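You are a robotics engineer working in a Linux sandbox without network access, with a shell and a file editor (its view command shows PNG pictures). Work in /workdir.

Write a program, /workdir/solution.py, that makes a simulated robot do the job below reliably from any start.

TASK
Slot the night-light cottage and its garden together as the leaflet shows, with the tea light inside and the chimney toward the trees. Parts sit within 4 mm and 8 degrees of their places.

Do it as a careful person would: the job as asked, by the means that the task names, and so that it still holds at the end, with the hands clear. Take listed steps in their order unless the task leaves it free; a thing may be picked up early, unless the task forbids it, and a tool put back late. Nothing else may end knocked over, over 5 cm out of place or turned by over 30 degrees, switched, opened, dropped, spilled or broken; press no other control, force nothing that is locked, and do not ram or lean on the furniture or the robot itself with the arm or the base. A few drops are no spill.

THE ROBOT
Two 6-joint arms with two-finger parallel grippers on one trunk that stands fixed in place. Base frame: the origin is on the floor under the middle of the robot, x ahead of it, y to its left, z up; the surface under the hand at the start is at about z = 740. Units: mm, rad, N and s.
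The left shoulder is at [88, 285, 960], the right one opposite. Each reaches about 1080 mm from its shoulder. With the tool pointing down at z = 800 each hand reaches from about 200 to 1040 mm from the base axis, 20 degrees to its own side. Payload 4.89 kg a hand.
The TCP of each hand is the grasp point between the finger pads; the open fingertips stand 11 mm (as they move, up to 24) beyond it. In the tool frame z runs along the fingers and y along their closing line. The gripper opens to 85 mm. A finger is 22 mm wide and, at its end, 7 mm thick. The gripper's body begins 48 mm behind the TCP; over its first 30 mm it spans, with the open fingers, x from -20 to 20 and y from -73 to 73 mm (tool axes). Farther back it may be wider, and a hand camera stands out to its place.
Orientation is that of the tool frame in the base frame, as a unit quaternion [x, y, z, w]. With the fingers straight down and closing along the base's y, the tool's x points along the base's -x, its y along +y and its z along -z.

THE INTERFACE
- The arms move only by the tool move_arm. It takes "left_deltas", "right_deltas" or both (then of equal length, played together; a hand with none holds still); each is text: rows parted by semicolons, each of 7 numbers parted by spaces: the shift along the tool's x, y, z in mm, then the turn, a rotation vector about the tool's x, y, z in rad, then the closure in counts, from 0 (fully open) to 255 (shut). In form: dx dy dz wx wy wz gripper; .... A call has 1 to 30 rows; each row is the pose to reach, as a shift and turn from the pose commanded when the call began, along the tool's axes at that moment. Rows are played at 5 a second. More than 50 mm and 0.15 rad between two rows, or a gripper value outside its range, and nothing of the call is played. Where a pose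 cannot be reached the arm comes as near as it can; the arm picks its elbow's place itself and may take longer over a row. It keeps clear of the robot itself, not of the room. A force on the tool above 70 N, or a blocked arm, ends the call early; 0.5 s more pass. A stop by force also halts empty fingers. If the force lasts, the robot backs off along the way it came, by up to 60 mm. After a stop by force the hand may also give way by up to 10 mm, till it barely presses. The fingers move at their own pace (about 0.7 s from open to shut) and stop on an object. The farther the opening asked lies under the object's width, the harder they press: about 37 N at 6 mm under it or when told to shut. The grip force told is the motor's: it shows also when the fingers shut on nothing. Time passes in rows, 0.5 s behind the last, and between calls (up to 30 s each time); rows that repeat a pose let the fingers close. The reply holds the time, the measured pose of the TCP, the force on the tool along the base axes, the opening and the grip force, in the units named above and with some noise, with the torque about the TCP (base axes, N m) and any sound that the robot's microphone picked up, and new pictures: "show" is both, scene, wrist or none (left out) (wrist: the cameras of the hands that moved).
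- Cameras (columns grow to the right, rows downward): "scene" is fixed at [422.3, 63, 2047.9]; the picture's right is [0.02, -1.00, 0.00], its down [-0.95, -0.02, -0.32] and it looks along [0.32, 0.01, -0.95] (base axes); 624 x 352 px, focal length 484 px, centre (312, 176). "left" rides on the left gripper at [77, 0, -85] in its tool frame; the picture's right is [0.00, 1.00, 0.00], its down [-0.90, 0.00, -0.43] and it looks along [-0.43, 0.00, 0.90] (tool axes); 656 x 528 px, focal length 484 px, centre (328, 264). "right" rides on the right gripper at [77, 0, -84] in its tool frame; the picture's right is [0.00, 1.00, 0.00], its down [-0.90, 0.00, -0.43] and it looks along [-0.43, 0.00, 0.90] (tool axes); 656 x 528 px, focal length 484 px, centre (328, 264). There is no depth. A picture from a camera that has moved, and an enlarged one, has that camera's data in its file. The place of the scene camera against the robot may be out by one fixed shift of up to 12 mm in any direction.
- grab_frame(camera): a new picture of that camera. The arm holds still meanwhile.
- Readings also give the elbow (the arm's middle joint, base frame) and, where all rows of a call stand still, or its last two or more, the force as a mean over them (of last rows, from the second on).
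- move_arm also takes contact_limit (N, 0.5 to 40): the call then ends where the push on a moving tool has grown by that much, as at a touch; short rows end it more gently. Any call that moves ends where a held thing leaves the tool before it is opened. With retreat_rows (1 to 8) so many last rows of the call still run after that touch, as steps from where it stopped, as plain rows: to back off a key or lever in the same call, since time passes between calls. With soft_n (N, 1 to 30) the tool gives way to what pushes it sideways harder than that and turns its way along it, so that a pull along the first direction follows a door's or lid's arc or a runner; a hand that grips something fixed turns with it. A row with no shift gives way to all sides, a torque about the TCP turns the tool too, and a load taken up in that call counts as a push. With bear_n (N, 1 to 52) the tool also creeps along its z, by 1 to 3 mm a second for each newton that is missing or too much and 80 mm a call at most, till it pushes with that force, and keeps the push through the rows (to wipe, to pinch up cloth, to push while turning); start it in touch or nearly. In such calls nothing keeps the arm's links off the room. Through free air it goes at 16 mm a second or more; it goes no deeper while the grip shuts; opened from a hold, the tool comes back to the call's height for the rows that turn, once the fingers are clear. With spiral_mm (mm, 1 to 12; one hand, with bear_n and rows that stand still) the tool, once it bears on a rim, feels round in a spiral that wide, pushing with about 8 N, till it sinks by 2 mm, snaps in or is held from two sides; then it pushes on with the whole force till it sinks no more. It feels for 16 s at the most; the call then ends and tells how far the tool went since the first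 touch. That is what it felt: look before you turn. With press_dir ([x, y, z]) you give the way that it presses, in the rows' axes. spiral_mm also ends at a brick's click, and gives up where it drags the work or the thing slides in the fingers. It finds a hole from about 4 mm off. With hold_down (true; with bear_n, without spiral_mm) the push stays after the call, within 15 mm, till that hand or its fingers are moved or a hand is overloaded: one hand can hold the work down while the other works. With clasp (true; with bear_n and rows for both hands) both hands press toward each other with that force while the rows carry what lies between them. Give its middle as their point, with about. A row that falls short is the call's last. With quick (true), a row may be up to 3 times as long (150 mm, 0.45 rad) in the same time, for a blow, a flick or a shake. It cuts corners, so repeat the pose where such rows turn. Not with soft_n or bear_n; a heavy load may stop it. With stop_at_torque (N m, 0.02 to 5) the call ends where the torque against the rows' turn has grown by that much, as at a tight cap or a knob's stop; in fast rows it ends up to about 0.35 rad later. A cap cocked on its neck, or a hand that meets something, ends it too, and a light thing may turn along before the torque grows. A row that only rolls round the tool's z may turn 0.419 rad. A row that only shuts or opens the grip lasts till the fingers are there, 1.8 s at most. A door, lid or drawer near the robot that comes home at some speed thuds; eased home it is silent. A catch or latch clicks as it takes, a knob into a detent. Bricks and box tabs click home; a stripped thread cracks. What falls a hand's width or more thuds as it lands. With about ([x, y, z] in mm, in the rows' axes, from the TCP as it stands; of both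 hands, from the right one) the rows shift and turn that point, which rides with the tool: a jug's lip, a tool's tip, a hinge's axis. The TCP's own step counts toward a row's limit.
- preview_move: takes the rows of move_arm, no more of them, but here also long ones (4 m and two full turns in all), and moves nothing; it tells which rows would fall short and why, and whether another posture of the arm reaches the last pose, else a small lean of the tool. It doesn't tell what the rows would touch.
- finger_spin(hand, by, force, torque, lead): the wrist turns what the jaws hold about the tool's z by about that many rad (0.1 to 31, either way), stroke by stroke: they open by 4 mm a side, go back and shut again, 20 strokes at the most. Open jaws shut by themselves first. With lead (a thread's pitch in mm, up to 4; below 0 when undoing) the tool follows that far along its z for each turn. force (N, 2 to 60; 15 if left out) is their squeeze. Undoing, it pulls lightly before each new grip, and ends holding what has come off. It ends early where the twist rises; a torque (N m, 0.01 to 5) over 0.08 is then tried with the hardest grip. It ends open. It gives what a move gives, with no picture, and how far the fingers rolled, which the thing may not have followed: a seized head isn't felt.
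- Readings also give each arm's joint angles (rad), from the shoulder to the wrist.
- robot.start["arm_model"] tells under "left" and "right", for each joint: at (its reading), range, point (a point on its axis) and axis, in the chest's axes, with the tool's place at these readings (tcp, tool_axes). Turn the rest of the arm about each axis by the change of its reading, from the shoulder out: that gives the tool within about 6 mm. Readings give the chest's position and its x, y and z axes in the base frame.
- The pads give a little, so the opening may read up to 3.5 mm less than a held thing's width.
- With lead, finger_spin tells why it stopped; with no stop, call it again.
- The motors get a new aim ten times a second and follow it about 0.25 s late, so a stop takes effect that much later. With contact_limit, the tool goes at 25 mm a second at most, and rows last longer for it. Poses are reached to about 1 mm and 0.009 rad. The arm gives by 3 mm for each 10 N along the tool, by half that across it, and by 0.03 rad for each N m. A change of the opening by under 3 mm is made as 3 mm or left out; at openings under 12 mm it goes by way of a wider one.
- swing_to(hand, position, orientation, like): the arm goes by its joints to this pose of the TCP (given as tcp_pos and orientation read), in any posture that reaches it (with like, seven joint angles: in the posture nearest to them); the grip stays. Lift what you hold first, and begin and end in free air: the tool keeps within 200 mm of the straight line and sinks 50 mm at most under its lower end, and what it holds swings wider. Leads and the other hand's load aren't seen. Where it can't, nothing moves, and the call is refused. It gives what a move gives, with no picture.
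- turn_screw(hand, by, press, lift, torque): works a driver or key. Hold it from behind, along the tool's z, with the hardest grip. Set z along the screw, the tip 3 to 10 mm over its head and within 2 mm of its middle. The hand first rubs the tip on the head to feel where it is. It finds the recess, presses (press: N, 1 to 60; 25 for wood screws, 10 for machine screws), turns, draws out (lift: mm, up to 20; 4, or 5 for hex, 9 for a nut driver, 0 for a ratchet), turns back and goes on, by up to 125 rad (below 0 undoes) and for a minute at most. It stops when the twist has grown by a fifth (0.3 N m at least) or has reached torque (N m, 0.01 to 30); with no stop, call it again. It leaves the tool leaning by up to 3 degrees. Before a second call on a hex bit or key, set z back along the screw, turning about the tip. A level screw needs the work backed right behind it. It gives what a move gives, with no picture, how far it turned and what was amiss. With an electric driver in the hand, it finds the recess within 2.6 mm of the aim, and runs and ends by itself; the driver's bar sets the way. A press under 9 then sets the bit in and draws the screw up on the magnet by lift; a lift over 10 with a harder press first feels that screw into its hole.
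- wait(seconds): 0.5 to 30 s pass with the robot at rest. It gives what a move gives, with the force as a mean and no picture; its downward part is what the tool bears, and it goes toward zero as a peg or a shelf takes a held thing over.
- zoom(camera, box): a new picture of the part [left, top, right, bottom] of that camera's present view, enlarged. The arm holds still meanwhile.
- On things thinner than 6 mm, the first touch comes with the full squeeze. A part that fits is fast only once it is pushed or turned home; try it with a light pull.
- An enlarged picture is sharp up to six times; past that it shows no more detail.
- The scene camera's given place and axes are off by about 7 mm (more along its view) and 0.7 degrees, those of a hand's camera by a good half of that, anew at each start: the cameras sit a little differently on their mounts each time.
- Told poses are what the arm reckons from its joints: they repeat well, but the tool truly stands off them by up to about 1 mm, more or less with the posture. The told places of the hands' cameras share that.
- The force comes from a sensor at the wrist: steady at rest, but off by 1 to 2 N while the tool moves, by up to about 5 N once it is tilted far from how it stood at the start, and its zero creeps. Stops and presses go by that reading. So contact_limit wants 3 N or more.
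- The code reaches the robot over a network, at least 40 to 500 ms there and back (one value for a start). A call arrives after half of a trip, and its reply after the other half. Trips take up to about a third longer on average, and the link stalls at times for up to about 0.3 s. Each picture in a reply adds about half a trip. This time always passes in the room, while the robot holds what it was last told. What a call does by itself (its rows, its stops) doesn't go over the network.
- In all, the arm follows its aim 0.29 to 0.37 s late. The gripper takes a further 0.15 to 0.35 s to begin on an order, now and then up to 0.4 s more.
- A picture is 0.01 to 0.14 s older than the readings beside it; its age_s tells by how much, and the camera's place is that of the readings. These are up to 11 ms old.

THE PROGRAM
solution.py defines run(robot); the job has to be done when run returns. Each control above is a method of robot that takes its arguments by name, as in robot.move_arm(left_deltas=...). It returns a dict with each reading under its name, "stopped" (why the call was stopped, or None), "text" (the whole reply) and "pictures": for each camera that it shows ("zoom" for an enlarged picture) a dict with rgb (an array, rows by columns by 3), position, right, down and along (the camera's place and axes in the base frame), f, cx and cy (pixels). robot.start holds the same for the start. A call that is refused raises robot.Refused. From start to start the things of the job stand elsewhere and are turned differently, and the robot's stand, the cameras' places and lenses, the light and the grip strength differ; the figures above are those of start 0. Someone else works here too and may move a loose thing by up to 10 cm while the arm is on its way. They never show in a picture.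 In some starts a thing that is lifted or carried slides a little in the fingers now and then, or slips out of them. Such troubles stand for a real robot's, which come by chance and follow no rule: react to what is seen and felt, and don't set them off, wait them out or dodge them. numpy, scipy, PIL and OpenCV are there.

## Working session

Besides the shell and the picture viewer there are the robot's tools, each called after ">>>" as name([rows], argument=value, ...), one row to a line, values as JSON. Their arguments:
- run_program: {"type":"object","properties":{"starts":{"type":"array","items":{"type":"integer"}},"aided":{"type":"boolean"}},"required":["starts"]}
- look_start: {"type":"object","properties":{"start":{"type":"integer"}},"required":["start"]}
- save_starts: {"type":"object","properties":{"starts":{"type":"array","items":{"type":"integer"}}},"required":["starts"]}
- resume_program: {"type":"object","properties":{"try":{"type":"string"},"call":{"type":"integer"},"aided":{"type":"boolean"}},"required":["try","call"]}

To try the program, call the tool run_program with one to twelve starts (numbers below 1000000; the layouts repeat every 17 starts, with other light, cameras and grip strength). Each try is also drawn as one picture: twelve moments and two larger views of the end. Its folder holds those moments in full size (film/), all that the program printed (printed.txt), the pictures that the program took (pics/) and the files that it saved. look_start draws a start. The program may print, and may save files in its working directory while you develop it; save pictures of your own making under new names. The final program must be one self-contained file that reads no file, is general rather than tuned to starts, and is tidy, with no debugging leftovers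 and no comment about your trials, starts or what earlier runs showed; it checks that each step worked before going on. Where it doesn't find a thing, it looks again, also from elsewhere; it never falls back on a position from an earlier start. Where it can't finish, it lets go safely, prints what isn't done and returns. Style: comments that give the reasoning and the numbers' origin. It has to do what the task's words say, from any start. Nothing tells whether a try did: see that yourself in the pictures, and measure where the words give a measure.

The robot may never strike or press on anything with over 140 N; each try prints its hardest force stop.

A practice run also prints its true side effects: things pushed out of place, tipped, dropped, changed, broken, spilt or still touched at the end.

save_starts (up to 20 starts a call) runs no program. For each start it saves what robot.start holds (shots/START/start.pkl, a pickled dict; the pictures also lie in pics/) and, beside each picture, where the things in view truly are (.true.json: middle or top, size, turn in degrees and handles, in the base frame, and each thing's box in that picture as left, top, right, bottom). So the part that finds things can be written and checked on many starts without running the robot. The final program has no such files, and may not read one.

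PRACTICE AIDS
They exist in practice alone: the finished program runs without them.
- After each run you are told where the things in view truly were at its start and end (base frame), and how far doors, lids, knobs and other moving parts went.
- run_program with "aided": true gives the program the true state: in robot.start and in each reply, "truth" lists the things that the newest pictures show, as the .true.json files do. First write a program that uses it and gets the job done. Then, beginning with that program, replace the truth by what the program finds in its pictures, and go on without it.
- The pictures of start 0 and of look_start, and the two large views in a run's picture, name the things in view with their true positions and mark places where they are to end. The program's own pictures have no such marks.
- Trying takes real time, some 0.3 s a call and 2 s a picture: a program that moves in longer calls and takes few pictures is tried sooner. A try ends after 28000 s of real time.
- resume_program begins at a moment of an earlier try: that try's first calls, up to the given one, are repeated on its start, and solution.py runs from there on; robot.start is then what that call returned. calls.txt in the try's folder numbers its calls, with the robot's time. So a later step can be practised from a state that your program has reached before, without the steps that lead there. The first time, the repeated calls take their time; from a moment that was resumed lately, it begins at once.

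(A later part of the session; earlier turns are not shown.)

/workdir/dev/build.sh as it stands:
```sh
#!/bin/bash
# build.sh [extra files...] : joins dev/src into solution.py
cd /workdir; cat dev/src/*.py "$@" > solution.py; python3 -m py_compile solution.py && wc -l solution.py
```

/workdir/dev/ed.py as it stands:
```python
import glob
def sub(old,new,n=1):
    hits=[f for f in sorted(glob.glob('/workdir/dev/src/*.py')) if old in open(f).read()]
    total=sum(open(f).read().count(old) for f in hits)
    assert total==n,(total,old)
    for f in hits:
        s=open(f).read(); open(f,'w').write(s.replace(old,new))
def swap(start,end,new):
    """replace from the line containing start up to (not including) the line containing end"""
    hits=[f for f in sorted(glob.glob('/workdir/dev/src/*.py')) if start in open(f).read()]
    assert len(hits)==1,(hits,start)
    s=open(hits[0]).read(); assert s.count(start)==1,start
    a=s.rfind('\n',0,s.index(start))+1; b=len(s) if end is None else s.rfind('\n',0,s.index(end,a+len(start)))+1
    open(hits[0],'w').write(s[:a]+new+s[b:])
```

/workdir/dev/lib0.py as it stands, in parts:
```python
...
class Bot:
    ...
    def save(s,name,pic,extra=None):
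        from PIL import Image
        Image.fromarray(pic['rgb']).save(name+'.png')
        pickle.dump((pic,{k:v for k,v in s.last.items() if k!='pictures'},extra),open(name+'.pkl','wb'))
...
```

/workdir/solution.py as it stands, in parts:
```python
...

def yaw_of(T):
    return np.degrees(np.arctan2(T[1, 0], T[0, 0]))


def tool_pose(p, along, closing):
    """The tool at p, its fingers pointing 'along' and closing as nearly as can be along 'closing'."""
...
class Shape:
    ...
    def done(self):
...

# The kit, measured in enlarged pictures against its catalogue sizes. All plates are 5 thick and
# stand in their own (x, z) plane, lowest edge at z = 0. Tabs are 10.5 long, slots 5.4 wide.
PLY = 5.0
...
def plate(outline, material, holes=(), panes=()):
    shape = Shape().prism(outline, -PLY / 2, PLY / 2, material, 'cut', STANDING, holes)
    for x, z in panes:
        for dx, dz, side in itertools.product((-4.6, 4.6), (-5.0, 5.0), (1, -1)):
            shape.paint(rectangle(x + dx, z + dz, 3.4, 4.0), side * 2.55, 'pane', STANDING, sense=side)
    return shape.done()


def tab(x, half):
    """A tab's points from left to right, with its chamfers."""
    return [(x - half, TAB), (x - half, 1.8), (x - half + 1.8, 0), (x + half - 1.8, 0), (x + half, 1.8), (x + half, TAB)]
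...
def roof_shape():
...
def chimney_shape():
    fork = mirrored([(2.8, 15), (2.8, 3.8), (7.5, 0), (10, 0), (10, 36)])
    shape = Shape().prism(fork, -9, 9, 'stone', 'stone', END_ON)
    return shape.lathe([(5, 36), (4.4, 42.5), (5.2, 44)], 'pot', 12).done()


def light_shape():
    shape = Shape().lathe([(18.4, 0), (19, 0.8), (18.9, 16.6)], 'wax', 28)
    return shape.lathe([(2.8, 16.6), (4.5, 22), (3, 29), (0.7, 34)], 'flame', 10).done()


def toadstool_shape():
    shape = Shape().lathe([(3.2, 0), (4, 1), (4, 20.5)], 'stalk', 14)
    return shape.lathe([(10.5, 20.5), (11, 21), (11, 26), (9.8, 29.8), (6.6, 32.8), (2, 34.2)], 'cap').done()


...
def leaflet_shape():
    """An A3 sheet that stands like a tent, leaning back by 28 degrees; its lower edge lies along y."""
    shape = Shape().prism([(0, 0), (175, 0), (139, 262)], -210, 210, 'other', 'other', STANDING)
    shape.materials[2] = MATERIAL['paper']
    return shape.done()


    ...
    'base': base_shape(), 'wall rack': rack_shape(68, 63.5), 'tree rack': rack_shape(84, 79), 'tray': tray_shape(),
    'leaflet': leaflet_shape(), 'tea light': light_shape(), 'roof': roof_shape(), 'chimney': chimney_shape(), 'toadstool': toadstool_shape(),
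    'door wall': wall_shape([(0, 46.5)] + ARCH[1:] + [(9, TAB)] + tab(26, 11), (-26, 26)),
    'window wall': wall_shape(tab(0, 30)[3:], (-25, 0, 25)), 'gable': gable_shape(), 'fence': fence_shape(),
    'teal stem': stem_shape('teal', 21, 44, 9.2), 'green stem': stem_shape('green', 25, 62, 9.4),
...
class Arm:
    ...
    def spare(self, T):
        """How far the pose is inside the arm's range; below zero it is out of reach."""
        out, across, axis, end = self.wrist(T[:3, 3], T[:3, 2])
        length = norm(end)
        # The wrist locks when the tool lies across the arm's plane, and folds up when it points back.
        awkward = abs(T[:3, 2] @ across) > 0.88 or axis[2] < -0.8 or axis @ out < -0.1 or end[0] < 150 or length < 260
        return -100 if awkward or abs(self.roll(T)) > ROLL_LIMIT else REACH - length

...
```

```bash
cd /workdir/dev; python3 - <<'E'
from ed import *
sub("    return shape.done()\n\n\n\n@functools","    return shape.done()\n\n\n@functools")
sub('''# The kit, measured in enlarged pictures against its catalogue sizes. All plates are 5 thick and
# stand in their own (x, z) plane, lowest edge at z = 0. Tabs are 10.5 long, slots 5.4 wide.''','''# The kit's sizes, measured in enlarged pictures. All plates are 5 thick and stand in their own
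# (x, z) plane, lowest edge at z = 0. Tabs are 10.5 long, slots 5.4 wide.''')
sub('''def yaw_of(T):
    return np.degrees(np.arctan2(T[1, 0], T[0, 0]))


''','')
sub('''    'leaflet': leaflet_shape(), 'tea light': light_shape(), 'roof': roof_shape(), 'chimney': chimney_shape(), 'toadstool': toadstool_shape(),
''','''    'leaflet': leaflet_shape(), 'tea light': light_shape(), 'roof': roof_shape(),
    'chimney': chimney_shape(), 'toadstool': toadstool_shape(),
''')
E
grep -n yaw_of *.py src/*.py | head -5; ./build.sh; python3 - <<'E'
import ast,re,collections
src=open('/workdir/solution.py').read(); t=ast.parse(src)
names=collections.Counter(re.findall(r'[A-Za-z_]\w*',re.sub(r'#.*','',src)))
defs=set()
for n in ast.walk(t):
    if isinstance(n,(ast.FunctionDef,ast.ClassDef)): defs.add(n.name)
    if isinstance(n,ast.Name) and isinstance(n.ctx,ast.Store): defs.add(n.id)
    if isinstance(n,ast.Attribute) and isinstance(n.ctx,ast.Store): defs.add(n.attr)
print([d for d in defs if names[d]<2])
for f in ast.walk(t):
    if isinstance(f,ast.FunctionDef):
        st={n.id for n in ast.walk(f) if isinstance(n,ast.Name) and isinstance(n.ctx,ast.Store)}|{a.arg for a in f.args.args}
        ld={n.id for n in ast.walk(f) if isinstance(n,ast.Name) and isinstance(n.ctx,ast.Load)}
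        if st-ld-{'_','self'}: print(f.name,st-ld-{'_','self'})
print(max(map(len,src.split('\n'))), sum(len(l)>130 for l in src.split('\n')), '\n\n\n\n' in src)
E
sed -n '/def find_bounds/,/def get_bearings/p' src/h_mover.py; cat x_drop.py | head -40
```

```text
t13.py:13:        m=S.attempt(L,T,'resting',V); r.append('%.0f %.2f (%d,%d,%d)'%(m[0],m[1],*L.T[:2,3],yaw_of(L.T))); L.state='lost'
t2.py:11:    print(h,base.T[:3,3],round(yaw_of(base.T),2),mount.value*D6,mount.doubt*D6,np.array(s)[:3,0])
t4.py:20:    print(d[-2:],np.array(s[0]),base.T[:3,3],round(yaw_of(base.T),1),[untwist(fixes[h])*D6 for h in HANDS])
2235 solution.py
[]
140 19 True
    def find_bounds(self):
        """Finds the table's left end, where its brown gives way to the grey-green wall, and bounds both arms by it."""
        xs, ys = np.arange(660, 1000, 10), np.arange(380, 860, 4)
        strip = np.stack(np.broadcast_arrays(xs, ys[:, None], TABLE), axis=-1)
        for azimuth in (-135, -115, -145):
            with contextlib.suppress(Trouble):
                T = camera_pose(np.array([790, 520, TABLE]), 520, azimuth, 52, azimuth + 180)
                self.travel('left', self.arms['left'].drawn_in(T))
                view = self.view('left')
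                pixels = view.project(strip)[0]
                hidden = ~view.inside(pixels) | (sample(Drawing(view, []).nearness, pixels) > 0)
                # Shadows hardly change the hue, and the median along the table's depth passes over things on it.
                red = np.ma.median(np.ma.array(view.tones(sample(view.logs, pixels))[..., 1], mask=hidden), axis=1)
                votes = np.cumsum(np.sign(red - TONES['table'][1][1] / 2).filled(0))
                if votes.max() > max(votes[-1], 0) + 10:
                    end = ys[np.argmax(votes)]
                    # The joints' housings stand out 20 mm more than the links, which is just the gap to the wall.
                    self.arms['left'].confine(end - 15)
                    # Past the other end, 1230 mm off, is a barrel that stands 160 mm higher than the table.
                    self.arms['right'].confine(1230 - end + 30, TABLE + 180)
                    return
        print('The wall was not found, so the arms keep close in.')

    def get_bearings(self):


# ---- dev: forced drops
_D = dict(n=0, left=None, rng=None, seen=collections.Counter(), P=0.45, MAX=7)
_take = Job.take
def _new_take(j, part, plan, views):
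    if _D['rng'] is None: _D['rng'] = np.random.default_rng(int(j.robot.start['pictures']['scene']['rgb'].sum()) if 'scene' in j.robot.start['pictures'] else 1)
    r = _D['rng']; _D['left'] = None
    if _D['n'] < _D['MAX'] and not _D['seen'][part] and r.random() < _D['P']:
        _D['left'] = int(r.integers(3, 18) if r.random() < .55 else r.integers(18, 50))
    _D['seen'][part] += 1
    return _take(j, part, plan, views)
Job.take = _new_take
_play = Rig.play
def _new_play(j, hand, poses, **o):
    if _N[0] > 1300: raise j.robot.Refused('dev budget')
    if _D['left'] is not None and list(j.loads) == [hand] and not o:
        if _D['left'] < len(poses):
            k = _D['left']; _D['left'] = None; _D['n'] += 1
            part, grip = j.loads[hand]; c = j.counts[hand]; wide = int(np.interp(min(grip.width + 8, 85), OPENINGS, COUNTS))
            if k > 26: _play(j, hand, poses[:k - 20]); poses = poses[k - 20:]; k = 20
            ps = (poses + poses[-1:] * 4)[:k + 3]
            rows = [' '.join('%.4f' % v for v in untwist(inv(j.aims[hand]) @ T)) + ' %d' % (c if i < k else wide) for i, T in enumerate(ps)]
            j.now = j.robot.move_arm(**{hand + '_deltas': ';'.join(rows)}); j.aims[hand] = j.tool(hand) if j.now['stopped'] else ps[-1]
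            _log('FORCED DROP', part.kind, 'at', apply(j.tool(hand) @ inv(grip.G), part.shape.middle))
            _play(j, hand, [j.aims[hand]] * 4)
            return 'dropped'
        _D['left'] -= len(poses)
    return _play(j, hand, poses, **o)
Rig.play = _new_play
```

```bash
cd /workdir/dev; python3 - <<'E'
from ed import *
import re,glob
sub("# The joints' housings stand out 20 mm more than the links, which is just the gap to the wall.",
    "# The wall is 20 mm past the end, but joints stand out that much more than links; 15 mm are kept spare.")
for f in glob.glob('src/*.py'):
    s=open(f).read(); open(f,'w').write(s.rstrip('\n')+'\n')
E
./build.sh; python3 - <<'E'
import re
s=open('/workdir/solution.py').read()
for m in re.finditer('\n\n\n\n',s): print(repr(s[m.start()-60:m.end()+60]))
for m in re.finditer(r'[^\n]\n\n# -----',s): print('one blank',repr(s[m.start()-60:m.end()+80]))
E
./build.sh dev/x_log.py
```

```text
2231 solution.py
one blank 'en turn."""\n    return A @ twist(untwist(inv(A) @ B) * share)\n\n# ---------------------------------------------------------------- shapes\n\n# Each mater'
one blank 'np.abs(grid) == half, axis=1)]))\n    return np.vstack(points)\n\n# ---------------------------------------------------------------- pictures\n\nTO_TONE = '
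one blank 'rn [(good / max(total, 1e-6), total) for good, total in sums]\n\n# ---------------------------------------------------------------- finding things\n\n# Th'
one blank 'iews, lead.middle, 130 + lead.shape.radius) and share < 0.25]\n\n# ---------------------------------------------------------------- the arms\n\n# Read off'
one blank 'elevation + 90)) @ turn(Z, twirl) @ turn(X, -6) @ inv(CAMERA)\n\n# ---------------------------------------------------------------- grips and places\n\n# '
2327 solution.py
```

```bash
cd /workdir/dev; python3 - <<'E'
import glob
for k,f in enumerate(sorted(glob.glob('src/*.py'))):
    s=open(f).read(); open(f,'w').write(('\n\n' if k else '')+s.strip('\n')+'\n')
E
./build.sh dev/x_log.py
```

```text
2332 solution.py
```

>>> run_program(starts=[95,101,102,103,104,105,106,107,108,109,110,111])

```text
start 95: the program ran to its end; ended at 1318 s after 535 calls; force stops 0; side effects: none; picture: runs/021_start95/film.png
truly, at the start (base frame, mm): cottage garden base middle [765.0, -100.0, 748.0], turned 168.0 degrees; battery tea light middle [663.0, -16.0, 773.0], turned -161.0 degrees; cottage door wall middle [856.0, 148.0, 778.0], turned -89.0 degrees; cottage window wall middle [896.0, 149.0, 778.0], turned -89.0 degrees; pink cottage gable middle [936.0, 150.0, 786.0], turned -89.0 degrees; pink cottage gable middle [976.0, 151.0, 786.0], turned -89.0 degrees; red cottage roof middle [731.0, 264.0, 771.0], turned -170.0 degrees; grey chimney middle [899.0, -171.0, 750.0], turned -138.0 degrees; green tree stem middle [954.0, -268.0, 781.0], turned -87.0 degrees; green tree crown middle [958.0, -352.0, 789.0], turned -87.0 degrees; teal tree stem middle [919.0, -354.0, 772.0], turned -87.0 degrees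; teal tree crown middle [914.0, -271.0, 779.0], turned -87.0 degrees; white picket fence middle [834.0, -272.0, 762.0], turned -87.0 degrees; white picket fence middle [839.0, -361.0, 762.0], turned -87.0 degrees; white picket fence middle [876.0, -315.0, 762.0], turned -87.0 degrees; red toadstool middle [1049.0, -347.0, 757.0], turned -20.0 degrees
truly, at the end (base frame, mm): cottage garden base middle [765.0, -100.0, 748.0], turned 168.0 degrees; battery tea light middle [803.0, -135.0, 768.0], turned -170.0 degrees; cottage door wall middle [810.0, -108.0, 779.0], turned -12.0 degrees; cottage window wall middle [798.0, -163.0, 779.0], turned -12.0 degrees; pink cottage gable middle [761.0, -126.0, 797.0], turned -102.0 degrees; red cottage roof middle [803.0, -135.0, 831.0], turned 168.0 degrees; grey chimney middle [778.0, -130.0, 861.0], turned -13.0 degrees; green tree stem middle [685.0, -121.0, 782.0], turned -13.0 degrees; green tree crown middle [685.0, -121.0, 801.0], turned 77.0 degrees; teal tree stem middle [695.0, -65.0, 773.0], turned -13.0 degrees; teal tree crown middle [695.0, -65.0, 791.0], turned 77.0 degrees; white picket fence middle [863.0, -57.0, 763.0], turned -13.0 degrees; white picket fence middle [783.0, -39.0, 763.0], turned -13.0 degrees; white picket fence middle [705.0, -22.0, 763.0], turned -13.0 degrees; red toadstool middle [747.0, -62.0, 762.0], turned -135.0 degrees; red toadstool middle [872.0, -87.0, 762.0], turned 73.0 degrees
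Done: all parts were seen in their places.

start 101: the program ran to its end; ended at 1688 s after 626 calls; force stops 0; side effects: none; picture: runs/021_start101/film.png
truly, at the start (base frame, mm): cottage garden base middle [821.0, -13.0, 748.0], turned 19.0 degrees; battery tea light middle [921.0, 56.0, 773.0], turned 41.0 degrees; cottage door wall middle [829.0, 227.0, 778.0], turned -82.0 degrees; cottage window wall middle [869.0, 232.0, 778.0], turned -82.0 degrees; pink cottage gable middle [909.0, 237.0, 786.0], turned -82.0 degrees; pink cottage gable middle [948.0, 243.0, 786.0], turned -82.0 degrees; red cottage roof middle [702.0, 243.0, 771.0], turned 67.0 degrees; grey chimney middle [983.0, -403.0, 762.0], turned 23.0 degrees; green tree stem middle [972.0, -247.0, 781.0], turned -90.0 degrees; green tree crown middle [972.0, -331.0, 789.0], turned -90.0 degrees; teal tree stem middle [932.0, -331.0, 772.0], turned -90.0 degrees; teal tree crown middle [932.0, -247.0, 779.0], turned -90.0 degrees; white picket fence middle [852.0, -244.0, 762.0], turned -90.0 degrees; white picket fence middle [852.0, -334.0, 762.0], turned -90.0 degrees; white picket fence middle [892.0, -289.0, 762.0], turned -90.0 degrees; red toadstool middle [648.0, -103.0, 757.0], turned -85.0 degrees
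truly, at the end (base frame, mm): cottage garden base middle [791.0, -51.0, 748.0], turned 12.0 degrees; cottage door wall middle [748.0, -62.0, 779.0], turned 12.0 degrees; cottage window wall middle [736.0, -7.0, 779.0], turned 12.0 degrees; pink cottage gable middle [699.0, -44.0, 797.0], turned -78.0 degrees; pink cottage gable middle [785.0, -25.0, 797.0], turned -78.0 degrees; red cottage roof middle [742.0, -34.0, 831.0], turned 12.0 degrees; grey chimney middle [767.0, -29.0, 861.0], turned -168.0 degrees; green tree stem middle [855.0, 1.0, 782.0], turned -168.0 degrees; green tree crown middle [855.0, 1.0, 801.0], turned -78.0 degrees; teal tree stem middle [870.0, -55.0, 773.0], turned -168.0 degrees; teal tree crown middle [870.0, -55.0, 791.0], turned -77.0 degrees; white picket fence middle [800.0, -114.0, 763.0], turned -168.0 degrees; white picket fence middle [720.0, -131.0, 763.0], turned 12.0 degrees; white picket fence middle [879.0, -98.0, 763.0], turned 12.0 degrees; red toadstool middle [823.0, -79.0, 762.0], turned 42.0 degrees; red toadstool middle [698.0, -107.0, 762.0], turned 38.0 degrees
chimney: the chimney slipped out of the fingers
green crown: the green crown could not be gripped where it was
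fence 1: the fence slipped out of the fingers
Done: all parts were seen in their places.

start 102: the program ran to its end; ended at 1173 s after 498 calls; force stops 0; side effects: none; picture: runs/021_start102/film.png
truly, at the start (base frame, mm): cottage garden base middle [836.0, 76.0, 748.0], turned -83.0 degrees; battery tea light middle [821.0, 83.0, 773.0], turned 87.0 degrees; cottage door wall middle [832.0, 329.0, 778.0], turned -103.0 degrees; cottage window wall middle [872.0, 320.0, 778.0], turned -103.0 degrees; pink cottage gable middle [911.0, 311.0, 786.0], turned -103.0 degrees; pink cottage gable middle [950.0, 303.0, 786.0], turned -103.0 degrees; red cottage roof middle [716.0, 389.0, 771.0], turned 94.0 degrees; grey chimney middle [989.0, -160.0, 762.0], turned 20.0 degrees; green tree stem middle [935.0, -153.0, 781.0], turned -89.0 degrees; green tree crown middle [937.0, -237.0, 789.0], turned -89.0 degrees; teal tree stem middle [897.0, -238.0, 772.0], turned -89.0 degrees; teal tree crown middle [895.0, -154.0, 779.0], turned -89.0 degrees; white picket fence middle [815.0, -153.0, 762.0], turned -89.0 degrees; white picket fence middle [817.0, -243.0, 762.0], turned -89.0 degrees; white picket fence middle [856.0, -197.0, 762.0], turned -89.0 degrees; red toadstool middle [745.0, -86.0, 757.0], turned -124.0 degrees
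truly, at the end (base frame, mm): cottage garden base middle [758.0, 66.0, 748.0], turned -81.0 degrees; cottage door wall middle [749.0, 111.0, 779.0], turned 99.0 degrees; cottage window wall middle [804.0, 120.0, 779.0], turned 99.0 degrees; pink cottage gable middle [784.0, 72.0, 797.0], turned -170.0 degrees; red cottage roof middle [777.0, 115.0, 831.0], turned -80.0 degrees; grey chimney middle [781.0, 89.0, 861.0], turned 100.0 degrees; green tree stem middle [808.0, 0.0, 782.0], turned -81.0 degrees; green tree crown middle [808.0, 0.0, 801.0], turned -171.0 degrees; teal tree stem middle [751.0, -11.0, 773.0], turned -81.0 degrees; teal tree crown middle [751.0, -11.0, 791.0], turned -172.0 degrees; white picket fence middle [682.0, 141.0, 763.0], turned -81.0 degrees; white picket fence middle [695.0, 61.0, 763.0], turned -81.0 degrees; white picket fence middle [707.0, -19.0, 763.0], turned -81.0 degrees; red toadstool middle [729.0, 35.0, 762.0], turned -146.0 degrees; red toadstool middle [707.0, 161.0, 762.0], turned 125.0 degrees
Done: all parts were seen in their places.

start 103: the program ran to its end; ended at 1381 s after 533 calls; force stops 0; side effects: none; picture: runs/021_start103/film.png
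truly, at the start (base frame, mm): cottage garden base middle [820.0, 68.0, 748.0], turned 141.0 degrees; battery tea light middle [817.0, -313.0, 757.0], turned 160.0 degrees; cottage door wall middle [865.0, 318.0, 778.0], turned -97.0 degrees; cottage window wall middle [904.0, 314.0, 778.0], turned -97.0 degrees; pink cottage gable middle [944.0, 309.0, 786.0], turned -97.0 degrees; pink cottage gable middle [984.0, 304.0, 786.0], turned -97.0 degrees; red cottage roof middle [713.0, 334.0, 771.0], turned -128.0 degrees; grey chimney middle [625.0, 28.0, 762.0], turned -130.0 degrees; green tree stem middle [971.0, -129.0, 781.0], turned -90.0 degrees; green tree crown middle [971.0, -213.0, 789.0], turned -90.0 degrees; teal tree stem middle [931.0, -213.0, 772.0], turned -90.0 degrees; teal tree crown middle [931.0, -129.0, 779.0], turned -90.0 degrees; white picket fence middle [851.0, -126.0, 762.0], turned -90.0 degrees; white picket fence middle [851.0, -216.0, 762.0], turned -90.0 degrees; white picket fence middle [891.0, -171.0, 762.0], turned -90.0 degrees; red toadstool middle [761.0, -330.0, 757.0], turned 84.0 degrees
truly, at the end (base frame, mm): cottage garden base middle [762.0, 66.0, 748.0], turned 141.0 degrees; cottage door wall middle [799.0, 39.0, 779.0], turned 141.0 degrees; cottage window wall middle [763.0, -5.0, 779.0], turned 141.0 degrees; pink cottage gable middle [815.0, -11.0, 797.0], turned -129.0 degrees; pink cottage gable middle [747.0, 45.0, 797.0], turned -129.0 degrees; red cottage roof middle [781.0, 17.0, 831.0], turned 141.0 degrees; grey chimney middle [761.0, 34.0, 861.0], turned 141.0 degrees; green tree stem middle [681.0, 83.0, 782.0], turned 141.0 degrees; green tree crown middle [681.0, 83.0, 801.0], turned -129.0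 degrees; teal tree stem middle [716.0, 129.0, 773.0], turned -39.0 degrees; teal tree crown middle [716.0, 129.0, 791.0], turned -129.0 degrees; white picket fence middle [806.0, 113.0, 763.0], turned 141.0 degrees; white picket fence middle [869.0, 61.0, 763.0], turned 141.0 degrees; white picket fence middle [743.0, 164.0, 763.0], turned 141.0 degrees; red toadstool middle [763.0, 108.0, 762.0], turned 9.0 degrees; red toadstool middle [864.0, 29.0, 762.0], turned 170.0 degrees
teal stem: the teal stem slipped out of the fingers
Done: all parts were seen in their places.

start 104: the program ran to its end; ended at 1239 s after 519 calls; force stops 0; side effects: none; picture: runs/021_start104/film.png
truly, at the start (base frame, mm): cottage garden base middle [845.0, 10.0, 748.0], turned -90.0 degrees; battery tea light middle [889.0, -81.0, 773.0], turned 142.0 degrees; cottage door wall middle [844.0, 250.0, 778.0], turned -90.0 degrees; cottage window wall middle [884.0, 250.0, 778.0], turned -90.0 degrees; pink cottage gable middle [924.0, 249.0, 786.0], turned -90.0 degrees; pink cottage gable middle [964.0, 249.0, 786.0], turned -90.0 degrees; red cottage roof middle [709.0, 224.0, 771.0], turned -70.0 degrees; grey chimney middle [967.0, -106.0, 762.0], turned -155.0 degrees; green tree stem middle [978.0, -251.0, 781.0], turned -103.0 degrees; green tree crown middle [959.0, -332.0, 789.0], turned -103.0 degrees; teal tree stem middle [920.0, -323.0, 772.0], turned -103.0 degrees; teal tree crown middle [939.0, -242.0, 779.0], turned -103.0 degrees; white picket fence middle [862.0, -220.0, 762.0], turned -103.0 degrees; white picket fence middle [842.0, -308.0, 762.0], turned -103.0 degrees; white picket fence middle [891.0, -273.0, 762.0], turned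 -103.0 degrees; red toadstool middle [717.0, -3.0, 757.0], turned -29.0 degrees
truly, at the end (base frame, mm): cottage garden base middle [826.0, 11.0, 748.0], turned -91.0 degrees; cottage door wall middle [825.0, 55.0, 779.0], turned -91.0 degrees; cottage window wall middle [881.0, 54.0, 779.0], turned -91.0 degrees; pink cottage gable middle [854.0, 99.0, 797.0], turned -1.0 degrees; pink cottage gable middle [852.0, 11.0, 797.0], turned -1.0 degrees; red cottage roof middle [853.0, 55.0, 831.0], turned -91.0 degrees; grey chimney middle [853.0, 29.0, 862.0], turned -91.0 degrees; green tree stem middle [863.0, -64.0, 782.0], turned -91.0 degrees; green tree crown middle [863.0, -64.0, 801.0], turned 179.0 degrees; teal tree stem middle [805.0, -65.0, 773.0], turned -91.0 degrees; teal tree crown middle [804.0, -65.0, 791.0], turned 179.0 degrees; white picket fence middle [762.0, 16.0, 763.0], turned -91.0 degrees; white picket fence middle [764.0, 98.0, 763.0], turned -91.0 degrees; white picket fence middle [760.0, -64.0, 763.0], turned -91.0 degrees; red toadstool middle [791.0, -14.0, 762.0], turned -16.0 degrees; red toadstool middle [792.0, 113.0, 762.0], turned -73.0 degrees
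Done: all parts were seen in their places.

start 105: the program ran to its end; ended at 1953 s after 693 calls; force stops 0; side effects: none; picture: runs/021_start105/film.png
truly, at the start (base frame, mm): cottage garden base middle [894.0, -37.0, 748.0], turned -101.0 degrees; battery tea light middle [647.0, -331.0, 757.0], turned 90.0 degrees; cottage door wall middle [856.0, 227.0, 778.0], turned -85.0 degrees; cottage window wall middle [896.0, 231.0, 778.0], turned -85.0 degrees; pink cottage gable middle [936.0, 235.0, 786.0], turned -85.0 degrees; pink cottage gable middle [975.0, 238.0, 786.0], turned -85.0 degrees; red cottage roof middle [694.0, 157.0, 771.0], turned 51.0 degrees; grey chimney middle [1026.0, -240.0, 749.0], turned -69.0 degrees; green tree stem middle [962.0, -243.0, 781.0], turned -90.0 degrees; green tree crown middle [963.0, -327.0, 789.0], turned -90.0 degrees; teal tree stem middle [923.0, -328.0, 772.0], turned -90.0 degrees; teal tree crown middle [922.0, -244.0, 779.0], turned -90.0 degrees; white picket fence middle [842.0, -241.0, 762.0], turned -90.0 degrees; white picket fence middle [843.0, -331.0, 762.0], turned -90.0 degrees; white picket fence middle [883.0, -286.0, 762.0], turned -90.0 degrees; red toadstool middle [713.0, -21.0, 757.0], turned 15.0 degrees
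truly, at the end (base frame, mm): cottage garden base middle [821.0, -28.0, 748.0], turned -114.0 degrees; battery tea light middle [863.0, 3.0, 768.0], turned 92.0 degrees; cottage door wall middle [838.0, 14.0, 779.0], turned 65.0 degrees; cottage window wall middle [889.0, -9.0, 779.0], turned -115.0 degrees; pink cottage gable middle [882.0, 43.0, 797.0], turned -25.0 degrees; pink cottage gable middle [845.0, -37.0, 797.0], turned -25.0 degrees; red cottage roof middle [863.0, 3.0, 831.0], turned -115.0 degrees; grey chimney middle [853.0, -20.0, 861.0], turned -115.0 degrees; green tree stem middle [825.0, -111.0, 782.0], turned 65.0 degrees; green tree crown middle [825.0, -112.0, 801.0], turned -25.0 degrees; teal tree stem middle [771.0, -88.0, 773.0], turned -115.0 degrees; teal tree crown middle [771.0, -88.0, 791.0], turned 155.0 degrees; white picket fence middle [798.0, 77.0, 763.0], turned -115.0 degrees; white picket fence middle [765.0, 3.0, 763.0], turned 66.0 degrees; white picket fence middle [731.0, -70.0, 763.0], turned 66.0 degrees; red toadstool middle [779.0, -38.0, 762.0], turned 48.0 degrees
roof: the fingers did not get hold of the roof
Done: all parts were seen in their places.

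start 106: the program ran to its end; ended at 1276 s after 543 calls; force stops 0; side effects: none; picture: runs/021_start106/film.png
truly, at the start (base frame, mm): cottage garden base middle [806.0, 32.0, 748.0], turned -166.0 degrees; battery tea light middle [775.0, 88.0, 773.0], turned -155.0 degrees; cottage door wall middle [853.0, 276.0, 778.0], turned -84.0 degrees; cottage window wall middle [892.0, 281.0, 778.0], turned -84.0 degrees; pink cottage gable middle [932.0, 285.0, 786.0], turned -84.0 degrees; pink cottage gable middle [972.0, 289.0, 786.0], turned -84.0 degrees; red cottage roof middle [725.0, 280.0, 771.0], turned -13.0 degrees; grey chimney middle [803.0, -270.0, 762.0], turned -122.0 degrees; green tree stem middle [984.0, -181.0, 781.0], turned -89.0 degrees; green tree crown middle [985.0, -265.0, 789.0], turned -89.0 degrees; teal tree stem middle [945.0, -266.0, 772.0], turned -89.0 degrees; teal tree crown middle [944.0, -182.0, 779.0], turned -89.0 degrees; white picket fence middle [864.0, -180.0, 762.0], turned -89.0 degrees; white picket fence middle [865.0, -270.0, 762.0], turned -89.0 degrees; white picket fence middle [904.0, -224.0, 762.0], turned -89.0 degrees; red toadstool middle [729.0, -355.0, 757.0], turned 100.0 degrees
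truly, at the end (base frame, mm): cottage garden base middle [796.0, 42.0, 748.0], turned -166.0 degrees; cottage door wall middle [839.0, 55.0, 779.0], turned 14.0 degrees; cottage window wall middle [853.0, 1.0, 779.0], turned 14.0 degrees; pink cottage gable middle [889.0, 39.0, 797.0], turned -76.0 degrees; pink cottage gable middle [803.0, 18.0, 797.0], turned -76.0 degrees; red cottage roof middle [846.0, 28.0, 831.0], turned -166.0 degrees; grey chimney middle [820.0, 22.0, 861.0], turned -166.0 degrees; green tree stem middle [733.0, -12.0, 782.0], turned -166.0 degrees; green tree crown middle [733.0, -12.0, 801.0], turned -76.0 degrees; teal tree stem middle [717.0, 44.0, 773.0], turned -166.0 degrees; teal tree crown middle [717.0, 44.0, 791.0], turned -75.0 degrees; white picket fence middle [784.0, 105.0, 763.0], turned -167.0 degrees; white picket fence middle [864.0, 125.0, 763.0], turned 14.0 degrees; white picket fence middle [707.0, 86.0, 763.0], turned -166.0 degrees; red toadstool middle [763.0, 69.0, 762.0], turned 79.0 degrees
Done: all parts were seen in their places.

start 107: the program ran to its end; ended at 1425 s after 542 calls; force stops 0; side effects: none; picture: runs/021_start107/film.png
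truly, at the start (base frame, mm): cottage garden base middle [730.0, -45.0, 748.0], turned -92.0 degrees; battery tea light middle [946.0, 1.0, 757.0], turned 115.0 degrees; cottage door wall middle [823.0, 217.0, 778.0], turned -98.0 degrees; cottage window wall middle [862.0, 212.0, 778.0], turned -98.0 degrees; pink cottage gable middle [902.0, 206.0, 786.0], turned -98.0 degrees; pink cottage gable middle [942.0, 201.0, 786.0], turned -98.0 degrees; red cottage roof middle [700.0, 155.0, 771.0], turned -9.0 degrees; grey chimney middle [944.0, -51.0, 762.0], turned -150.0 degrees; green tree stem middle [938.0, -270.0, 781.0], turned -91.0 degrees; green tree crown middle [936.0, -354.0, 789.0], turned -91.0 degrees; teal tree stem middle [896.0, -354.0, 772.0], turned -91.0 degrees; teal tree crown middle [898.0, -270.0, 779.0], turned -91.0 degrees; white picket fence middle [818.0, -265.0, 762.0], turned -91.0 degrees; white picket fence middle [816.0, -355.0, 762.0], turned -91.0 degrees; white picket fence middle [857.0, -311.0, 762.0], turned -91.0 degrees; red toadstool middle [885.0, -23.0, 757.0], turned -136.0 degrees
truly, at the end (base frame, mm): cottage garden base middle [732.0, -45.0, 748.0], turned -93.0 degrees; cottage door wall middle [733.0, 0.0, 779.0], turned 87.0 degrees; cottage window wall middle [789.0, -2.0, 779.0], turned 87.0 degrees; pink cottage gable middle [763.0, 43.0, 797.0], turned 177.0 degrees; pink cottage gable middle [759.0, -45.0, 797.0], turned 177.0 degrees; red cottage roof middle [761.0, -1.0, 831.0], turned -93.0 degrees; grey chimney middle [760.0, -28.0, 861.0], turned -93.0 degrees; green tree stem middle [766.0, -120.0, 782.0], turned -93.0 degrees; green tree crown middle [766.0, -120.0, 801.0], turned -4.0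 degrees; teal tree stem middle [708.0, -119.0, 773.0], turned -93.0 degrees; teal tree crown middle [708.0, -119.0, 791.0], turned 177.0 degrees; white picket fence middle [668.0, -38.0, 763.0], turned -93.0 degrees; white picket fence middle [672.0, 45.0, 763.0], turned 87.0 degrees; white picket fence middle [664.0, -117.0, 763.0], turned 88.0 degrees; red toadstool middle [702.0, 59.0, 762.0], turned 28.0 degrees; red toadstool middle [696.0, -69.0, 762.0], turned 77.0 degrees
toadstool 1: the toadstool is no longer where it was
Done: all parts were seen in their places.

start 108: the program ran to its end; ended at 1529 s after 626 calls; force stops 0; side effects: none; picture: runs/021_start108/film.png
truly, at the start (base frame, mm): cottage garden base middle [870.0, 7.0, 748.0], turned -81.0 degrees; battery tea light middle [903.0, -38.0, 773.0], turned -172.0 degrees; cottage door wall middle [857.0, 247.0, 778.0], turned -83.0 degrees; cottage window wall middle [897.0, 252.0, 778.0], turned -83.0 degrees; pink cottage gable middle [937.0, 256.0, 786.0], turned -83.0 degrees; pink cottage gable middle [976.0, 261.0, 786.0], turned -83.0 degrees; red cottage roof middle [705.0, 295.0, 771.0], turned 31.0 degrees; grey chimney middle [696.0, -384.0, 750.0], turned -12.0 degrees; green tree stem middle [978.0, -240.0, 781.0], turned -102.0 degrees; green tree crown middle [961.0, -322.0, 789.0], turned -102.0 degrees; teal tree stem middle [921.0, -314.0, 772.0], turned -102.0 degrees; teal tree crown middle [938.0, -232.0, 779.0], turned -102.0 degrees; white picket fence middle [861.0, -212.0, 762.0], turned -102.0 degrees; white picket fence middle [842.0, -301.0, 762.0], turned -102.0 degrees; white picket fence middle [891.0, -265.0, 762.0], turned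 -102.0 degrees; red toadstool middle [739.0, 157.0, 757.0], turned -106.0 degrees
truly, at the end (base frame, mm): cottage garden base middle [811.0, -20.0, 748.0], turned -79.0 degrees; cottage door wall middle [801.0, 24.0, 779.0], turned -78.0 degrees; pink cottage gable middle [819.0, 73.0, 797.0], turned 12.0 degrees; pink cottage gable middle [837.0, -13.0, 797.0], turned 11.0 degrees; red cottage roof middle [828.0, 30.0, 831.0], turned -78.0 degrees; grey chimney middle [834.0, 4.0, 861.0], turned 102.0 degrees; green tree stem middle [863.0, -85.0, 782.0], turned -78.0 degrees; green tree crown middle [863.0, -85.0, 801.0], turned -167.0 degrees; teal tree stem middle [807.0, -98.0, 773.0], turned -79.0 degrees; teal tree crown middle [806.0, -99.0, 791.0], turned -169.0 degrees; white picket fence middle [748.0, -29.0, 763.0], turned -78.0 degrees; white picket fence middle [731.0, 52.0, 763.0], turned -79.0 degrees; white picket fence middle [764.0, -107.0, 763.0], turned -78.0 degrees; red toadstool middle [783.0, -52.0, 762.0], turned -39.0 degrees; red toadstool middle [756.0, 73.0, 762.0], turned 114.0 degrees; small parts block middle [698.0, -251.0, 747.0], turned -80.0 degrees
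chimney: the chimney is no longer where it was
green crown: the green crown slipped out of the fingers
green crown: the green crown could not be gripped where it was
Done: all parts were seen in their places.

start 109: the program ran to its end; ended at 1310 s after 512 calls; force stops 0; side effects: none; picture: runs/021_start109/film.png
truly, at the start (base frame, mm): cottage garden base middle [914.0, -12.0, 748.0], turned -88.0 degrees; battery tea light middle [850.0, 127.0, 757.0], turned -146.0 degrees; cottage door wall middle [829.0, 269.0, 778.0], turned -93.0 degrees; cottage window wall middle [869.0, 267.0, 778.0], turned -93.0 degrees; pink cottage gable middle [909.0, 265.0, 786.0], turned -93.0 degrees; pink cottage gable middle [949.0, 263.0, 786.0], turned -93.0 degrees; red cottage roof middle [703.0, 273.0, 771.0], turned -118.0 degrees; grey chimney middle [635.0, -71.0, 762.0], turned 49.0 degrees; green tree stem middle [945.0, -243.0, 781.0], turned -94.0 degrees; green tree crown middle [939.0, -327.0, 789.0], turned -94.0 degrees; teal tree stem middle [899.0, -324.0, 772.0], turned -94.0 degrees; teal tree crown middle [905.0, -240.0, 779.0], turned -94.0 degrees; white picket fence middle [826.0, -231.0, 762.0], turned -94.0 degrees; white picket fence middle [819.0, -321.0, 762.0], turned -94.0 degrees; white picket fence middle [862.0, -279.0, 762.0], turned -94.0 degrees; red toadstool middle [673.0, 58.0, 757.0], turned -9.0 degrees
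truly, at the end (base frame, mm): cottage garden base middle [800.0, 0.0, 748.0], turned -69.0 degrees; battery tea light middle [809.0, 51.0, 768.0], turned -104.0 degrees; cottage door wall middle [782.0, 41.0, 779.0], turned 111.0 degrees; cottage window wall middle [834.0, 61.0, 779.0], turned 111.0 degrees; pink cottage gable middle [792.0, 92.0, 797.0], turned -159.0 degrees; pink cottage gable middle [824.0, 10.0, 797.0], turned -159.0 degrees; red cottage roof middle [808.0, 51.0, 831.0], turned -69.0 degrees; grey chimney middle [818.0, 27.0, 861.0], turned 111.0 degrees; green tree stem middle [861.0, -55.0, 782.0], turned 111.0 degrees; green tree crown middle [861.0, -56.0, 801.0], turned -158.0 degrees; teal tree stem middle [808.0, -78.0, 773.0], turned 111.0 degrees; teal tree crown middle [809.0, -78.0, 791.0], turned -160.0 degrees; white picket fence middle [738.0, -19.0, 763.0], turned 111.0 degrees; white picket fence middle [709.0, 57.0, 763.0], turned -69.0 degrees; white picket fence middle [767.0, -94.0, 763.0], turned 111.0 degrees; red toadstool middle [777.0, -37.0, 762.0], turned 38.0 degrees
Done: all parts were seen in their places.

start 110: the program ran to its end; ended at 1221 s after 530 calls; force stops 0; side effects: none; picture: runs/021_start110/film.png
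truly, at the start (base frame, mm): cottage garden base middle [749.0, -11.0, 748.0], turned -11.0 degrees; battery tea light middle [622.0, 79.0, 764.0], turned -17.0 degrees; cottage door wall middle [841.0, 202.0, 778.0], turned -77.0 degrees; cottage window wall middle [880.0, 211.0, 778.0], turned -77.0 degrees; pink cottage gable middle [919.0, 220.0, 786.0], turned -77.0 degrees; pink cottage gable middle [958.0, 229.0, 786.0], turned -77.0 degrees; red cottage roof middle [711.0, 253.0, 771.0], turned 101.0 degrees; grey chimney middle [904.0, -57.0, 762.0], turned -177.0 degrees; green tree stem middle [984.0, -184.0, 781.0], turned -95.0 degrees; green tree crown middle [977.0, -268.0, 789.0], turned -95.0 degrees; teal tree stem middle [937.0, -264.0, 772.0], turned -95.0 degrees; teal tree crown middle [944.0, -181.0, 779.0], turned -95.0 degrees; white picket fence middle [865.0, -171.0, 762.0], turned -95.0 degrees; white picket fence middle [857.0, -260.0, 762.0], turned -95.0 degrees; white picket fence middle [901.0, -219.0, 762.0], turned -95.0 degrees; red toadstool middle [647.0, -300.0, 757.0], turned 0.0 degrees
truly, at the end (base frame, mm): cottage garden base middle [750.0, -12.0, 748.0], turned -11.0 degrees; battery tea light middle [711.0, 22.0, 768.0], turned -18.0 degrees; cottage door wall middle [706.0, -5.0, 779.0], turned -11.0 degrees; pink cottage gable middle [668.0, 31.0, 797.0], turned -101.0 degrees; pink cottage gable middle [755.0, 14.0, 797.0], turned -101.0 degrees; red cottage roof middle [712.0, 22.0, 831.0], turned -11.0 degrees; grey chimney middle [737.0, 17.0, 861.0], turned 169.0 degrees; green tree stem middle [829.0, 11.0, 782.0], turned 169.0 degrees; green tree crown middle [830.0, 11.0, 801.0], turned -102.0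 degrees; teal tree stem middle [821.0, -46.0, 773.0], turned 169.0 degrees; teal tree crown middle [821.0, -46.0, 791.0], turned -101.0 degrees; white picket fence middle [733.0, -74.0, 763.0], turned 169.0 degrees; white picket fence middle [654.0, -59.0, 763.0], turned 169.0 degrees; white picket fence middle [812.0, -90.0, 763.0], turned 169.0 degrees; red toadstool middle [643.0, -28.0, 762.0], turned 72.0 degrees; red toadstool middle [769.0, -50.0, 762.0], turned -78.0 degrees
Done: all parts were seen in their places.

start 111: the program ran to its end; ended at 1224 s after 523 calls; force stops 0; side effects: none; picture: runs/021_start111/film.png
truly, at the start (base frame, mm): cottage garden base middle [867.0, 18.0, 748.0], turned -105.0 degrees; battery tea light middle [696.0, -64.0, 757.0], turned -87.0 degrees; cottage door wall middle [868.0, 260.0, 778.0], turned -79.0 degrees; cottage window wall middle [908.0, 268.0, 778.0], turned -79.0 degrees; pink cottage gable middle [947.0, 276.0, 786.0], turned -79.0 degrees; pink cottage gable middle [986.0, 284.0, 786.0], turned -79.0 degrees; red cottage roof middle [738.0, 316.0, 771.0], turned 119.0 degrees; grey chimney middle [970.0, -368.0, 762.0], turned 74.0 degrees; green tree stem middle [954.0, -198.0, 781.0], turned -84.0 degrees; green tree crown middle [963.0, -282.0, 789.0], turned -84.0 degrees; teal tree stem middle [924.0, -286.0, 772.0], turned -84.0 degrees; teal tree crown middle [915.0, -203.0, 779.0], turned -84.0 degrees; white picket fence middle [835.0, -208.0, 762.0], turned -84.0 degrees; white picket fence middle [844.0, -298.0, 762.0], turned -84.0 degrees; white picket fence middle [879.0, -249.0, 762.0], turned -84.0 degrees; red toadstool middle [753.0, -403.0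, 757.0], turned 94.0 degrees
truly, at the end (base frame, mm): cottage garden base middle [797.0, -1.0, 748.0], turned -101.0 degrees; cottage door wall middle [805.0, 43.0, 779.0], turned -101.0 degrees; cottage window wall middle [859.0, 32.0, 779.0], turned -101.0 degrees; pink cottage gable middle [841.0, 81.0, 797.0], turned -12.0 degrees; pink cottage gable middle [823.0, -5.0, 797.0], turned -12.0 degrees; red cottage roof middle [832.0, 38.0, 831.0], turned -102.0 degrees; grey chimney middle [827.0, 12.0, 861.0], turned 79.0 degrees; green tree stem middle [820.0, -82.0, 782.0], turned -101.0 degrees; green tree crown middle [819.0, -82.0, 801.0], turned -11.0 degrees; teal tree stem middle [763.0, -72.0, 773.0], turned -101.0 degrees; teal tree crown middle [763.0, -72.0, 791.0], turned -11.0 degrees; white picket fence middle [752.0, 96.0, 763.0], turned 78.0 degrees; white picket fence middle [736.0, 16.0, 763.0], turned 78.0 degrees; white picket fence middle [719.0, -63.0, 763.0], turned 79.0 degrees; red toadstool middle [759.0, -20.0, 762.0], turned 144.0 degrees; red toadstool middle [782.0, 106.0, 762.0], turned 27.0 degrees
Done: all parts were seen in their places.
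```

```bash
cd /workdir; grep -h "STOP" runs/021_*/log.txt | cut -c1-160; echo "--- troubles"; grep "TROUBLE" runs/021_*/log.txt | cut -c6-190; echo; ls runs/021_start105 | grep -v pkl; cat runs/021_start105/printed.txt | cut -c1-200; grep -h END runs/021_*/log.txt | tr '\n' ';'; echo; grep -n -A22 "===== roof" runs/021_start105/log.txt | cut -c1-200; ls dev/*.py | tr '\n' ' '
```

```text
--- troubles
021_start101/log.txt: 637 #234 TROUBLE in play the chimney slipped out of the fingers 0.96/195 | stopped in row 1 (right hand): the held thing left the tool; the commanded pose is now t
021_start101/log.txt:1075 #397 TROUBLE in fetch the green crown could not be gripped where it was 0.98/1192 0.97/269 0.96/444 0.66/463 | None [85.1, 85.1]
021_start101/log.txt:1336 #491 TROUBLE in play the fence slipped out of the fingers 0.87/204 | stopped in row 22 (right hand): the held thing left the tool; the commanded pose is now th
021_start103/log.txt: 700 #267 TROUBLE in play the teal stem slipped out of the fingers 0.99/122 | stopped in row 7 (right hand): the held thing left the tool; the commanded pose is now
021_start105/log.txt:1024 #346 TROUBLE in close_on the fingers did not get hold of the roof 0.99/663 | None [15.8, 85.3]
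021_start107/log.txt: 931 #369 TROUBLE in take the toadstool is no longer where it was 0.05/88 | None [32.8, 85.3]
021_start108/log.txt: 520 #220 TROUBLE in take the chimney is no longer where it was 0.06/169 | None [16.0, 28.9]
021_start108/log.txt: 822 #359 TROUBLE in play the green crown slipped out of the fingers 0.92/120 | stopped in row 14 (right hand): the held thing left the tool; the commanded pose is 
021_start108/log.txt: 858 #371 TROUBLE in fetch the green crown could not be gripped where it was 0.14/433 | None [85.1, 85.1]

calls.txt
film
film.png
log.txt
pics
printed.txt
solution.py
roof: the fingers did not get hold of the roof
Done: all parts were seen in their places.
1687 #626 END wall 2046 cpu 247;1172 #498 END wall 1612 cpu 200;1380 #533 END wall 1833 cpu 209;1238 #519 END wall 1676 cpu 202;1952 #693 END wall 2282 cpu 272;1276 #543 END wall 1691 cpu 177;1425 #542 END wall 1897 cpu 230;1528 #626 END wall 1999 cpu 259;1309 #512 END wall 1708 cpu 195;1221 #530 END wall 1609 cpu 180;1224 #523 END wall 1594 cpu 189;1318 #535 END wall 1751 cpu 207;
60: 624 #214 ===== roof
61- 665 #224 DRAG base
62- 681 #228   tap off [-0.3  0.6  3.5] lean 0 [1.4, -0.3, 1.2] stopped in row 11 (right hand): the force on the tool change
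63- 688 #229   press off [3.9 3.1 0. ] lean 1 [2.8, 5.7, 29.3] None
64- 698 #233  moved base [ 4.  -0.8 -0.  -0.  -0.   0. ]
65- 698 #233  dragged base True wanted [-10. -30.   0.] went [ -6.6 -29.5   0. ] resting
66- 717 #238  moved base [ 0.5 -2.4  0.  -0.   0.  -0. ]
67- 717 #238 take roof resting [693.3 156.9 770.5] tilt 0 left cost 3 tool tilt 0 w 5.0
68- 735 #244  closed 4.7 off [-0.4  0.1 -0.1] [-0.1, -0.4, -0.1]
69- 737 #245 SET_DOWN left
70- 766 #254  moved tree rack [-2.  -1.2  0.   0.  -0.  -0.1]
71- 766 #254  moved toadstool [ 1.5  3.2 -0.  -0.   0.  -0. ]
72- 766 #254 take roof resting [662.7 247.2 770.5] tilt 0 left cost 0 tool tilt 0 w 5.0
73- 784 #260  closed 4.7 off [ 0.4  0.1 -0.1] [-0.3, -0.3, -0.3]
74- 786 #261 SET_DOWN left
75- 809 #270 take roof resting [662.6 247.4 770.5] tilt 0 left cost 0 tool tilt 0 w 5.0
76- 829 #276  closed 4.7 off [ 0.1 -0.2 -0.1] [-0.1, -0.1, -0.3]
77- 831 #277 SET_DOWN left
78- 856 #287 take roof resting [662.5 247.5 770.7] tilt 0 left cost 0 tool tilt 0 w 5.0
79- 876 #293  closed 4.7 off [ 0.   0.2 -0. ] [-0.3, 0.0, -0.1]
80- 878 #294 SET_DOWN left
81- 905 #304 take roof resting [662.5 247.4 770.7] tilt 0 left cost 0 tool tilt 0 w 5.0
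82- 923 #310  closed 4.7 off [-0.   0.2 -0.2] [0.0, 0.2, 0.1]
dev/dv.py dev/e1.py dev/ed.py dev/lib0.py dev/mm.py dev/mock.py dev/mont.py dev/reach.py dev/rect.py dev/rs.py dev/t1.py dev/t10.py dev/t11.py dev/t12.py dev/t13.py dev/t14.py dev/t15.py dev/t16.py dev/t17.py dev/t2.py dev/t3.py dev/t4.py dev/t5.py dev/t6.py dev/t7.py dev/t8.py dev/t9.py dev/t_blk.py dev/t_w.py dev/t_w2.py dev/t_w3.py dev/x_collect.py dev/x_drop.py dev/x_log.py dev/x_prev.py dev/x_wall.py 
```

```bash
cd /workdir; python3 - <<'E'
from PIL import Image
import glob
fs=sorted(glob.glob('runs/021_*/film.png'))
W=Image.new('RGB',(1280,4*290))
for k,f in enumerate(fs):
    im=Image.open(f).convert('RGB'); d=f[:-9]
    ps=sorted(glob.glob(d+'/pics/*.png'),key=lambda p:int(p.split('/')[-1].split('_')[0]))
    i=Image.open(ps[-2]).convert('RGB'); i.thumbnail((420,286)); W.paste(i,((k%3)*426,(k//3)*290))
W.save('dev/a.png'); print([f.split('/')[1] for f in fs])
E
```

```text
['021_start101', '021_start102', '021_start103', '021_start104', '021_start105', '021_start106', '021_start107', '021_start108', '021_start109', '021_start110', '021_start111', '021_start95']
```

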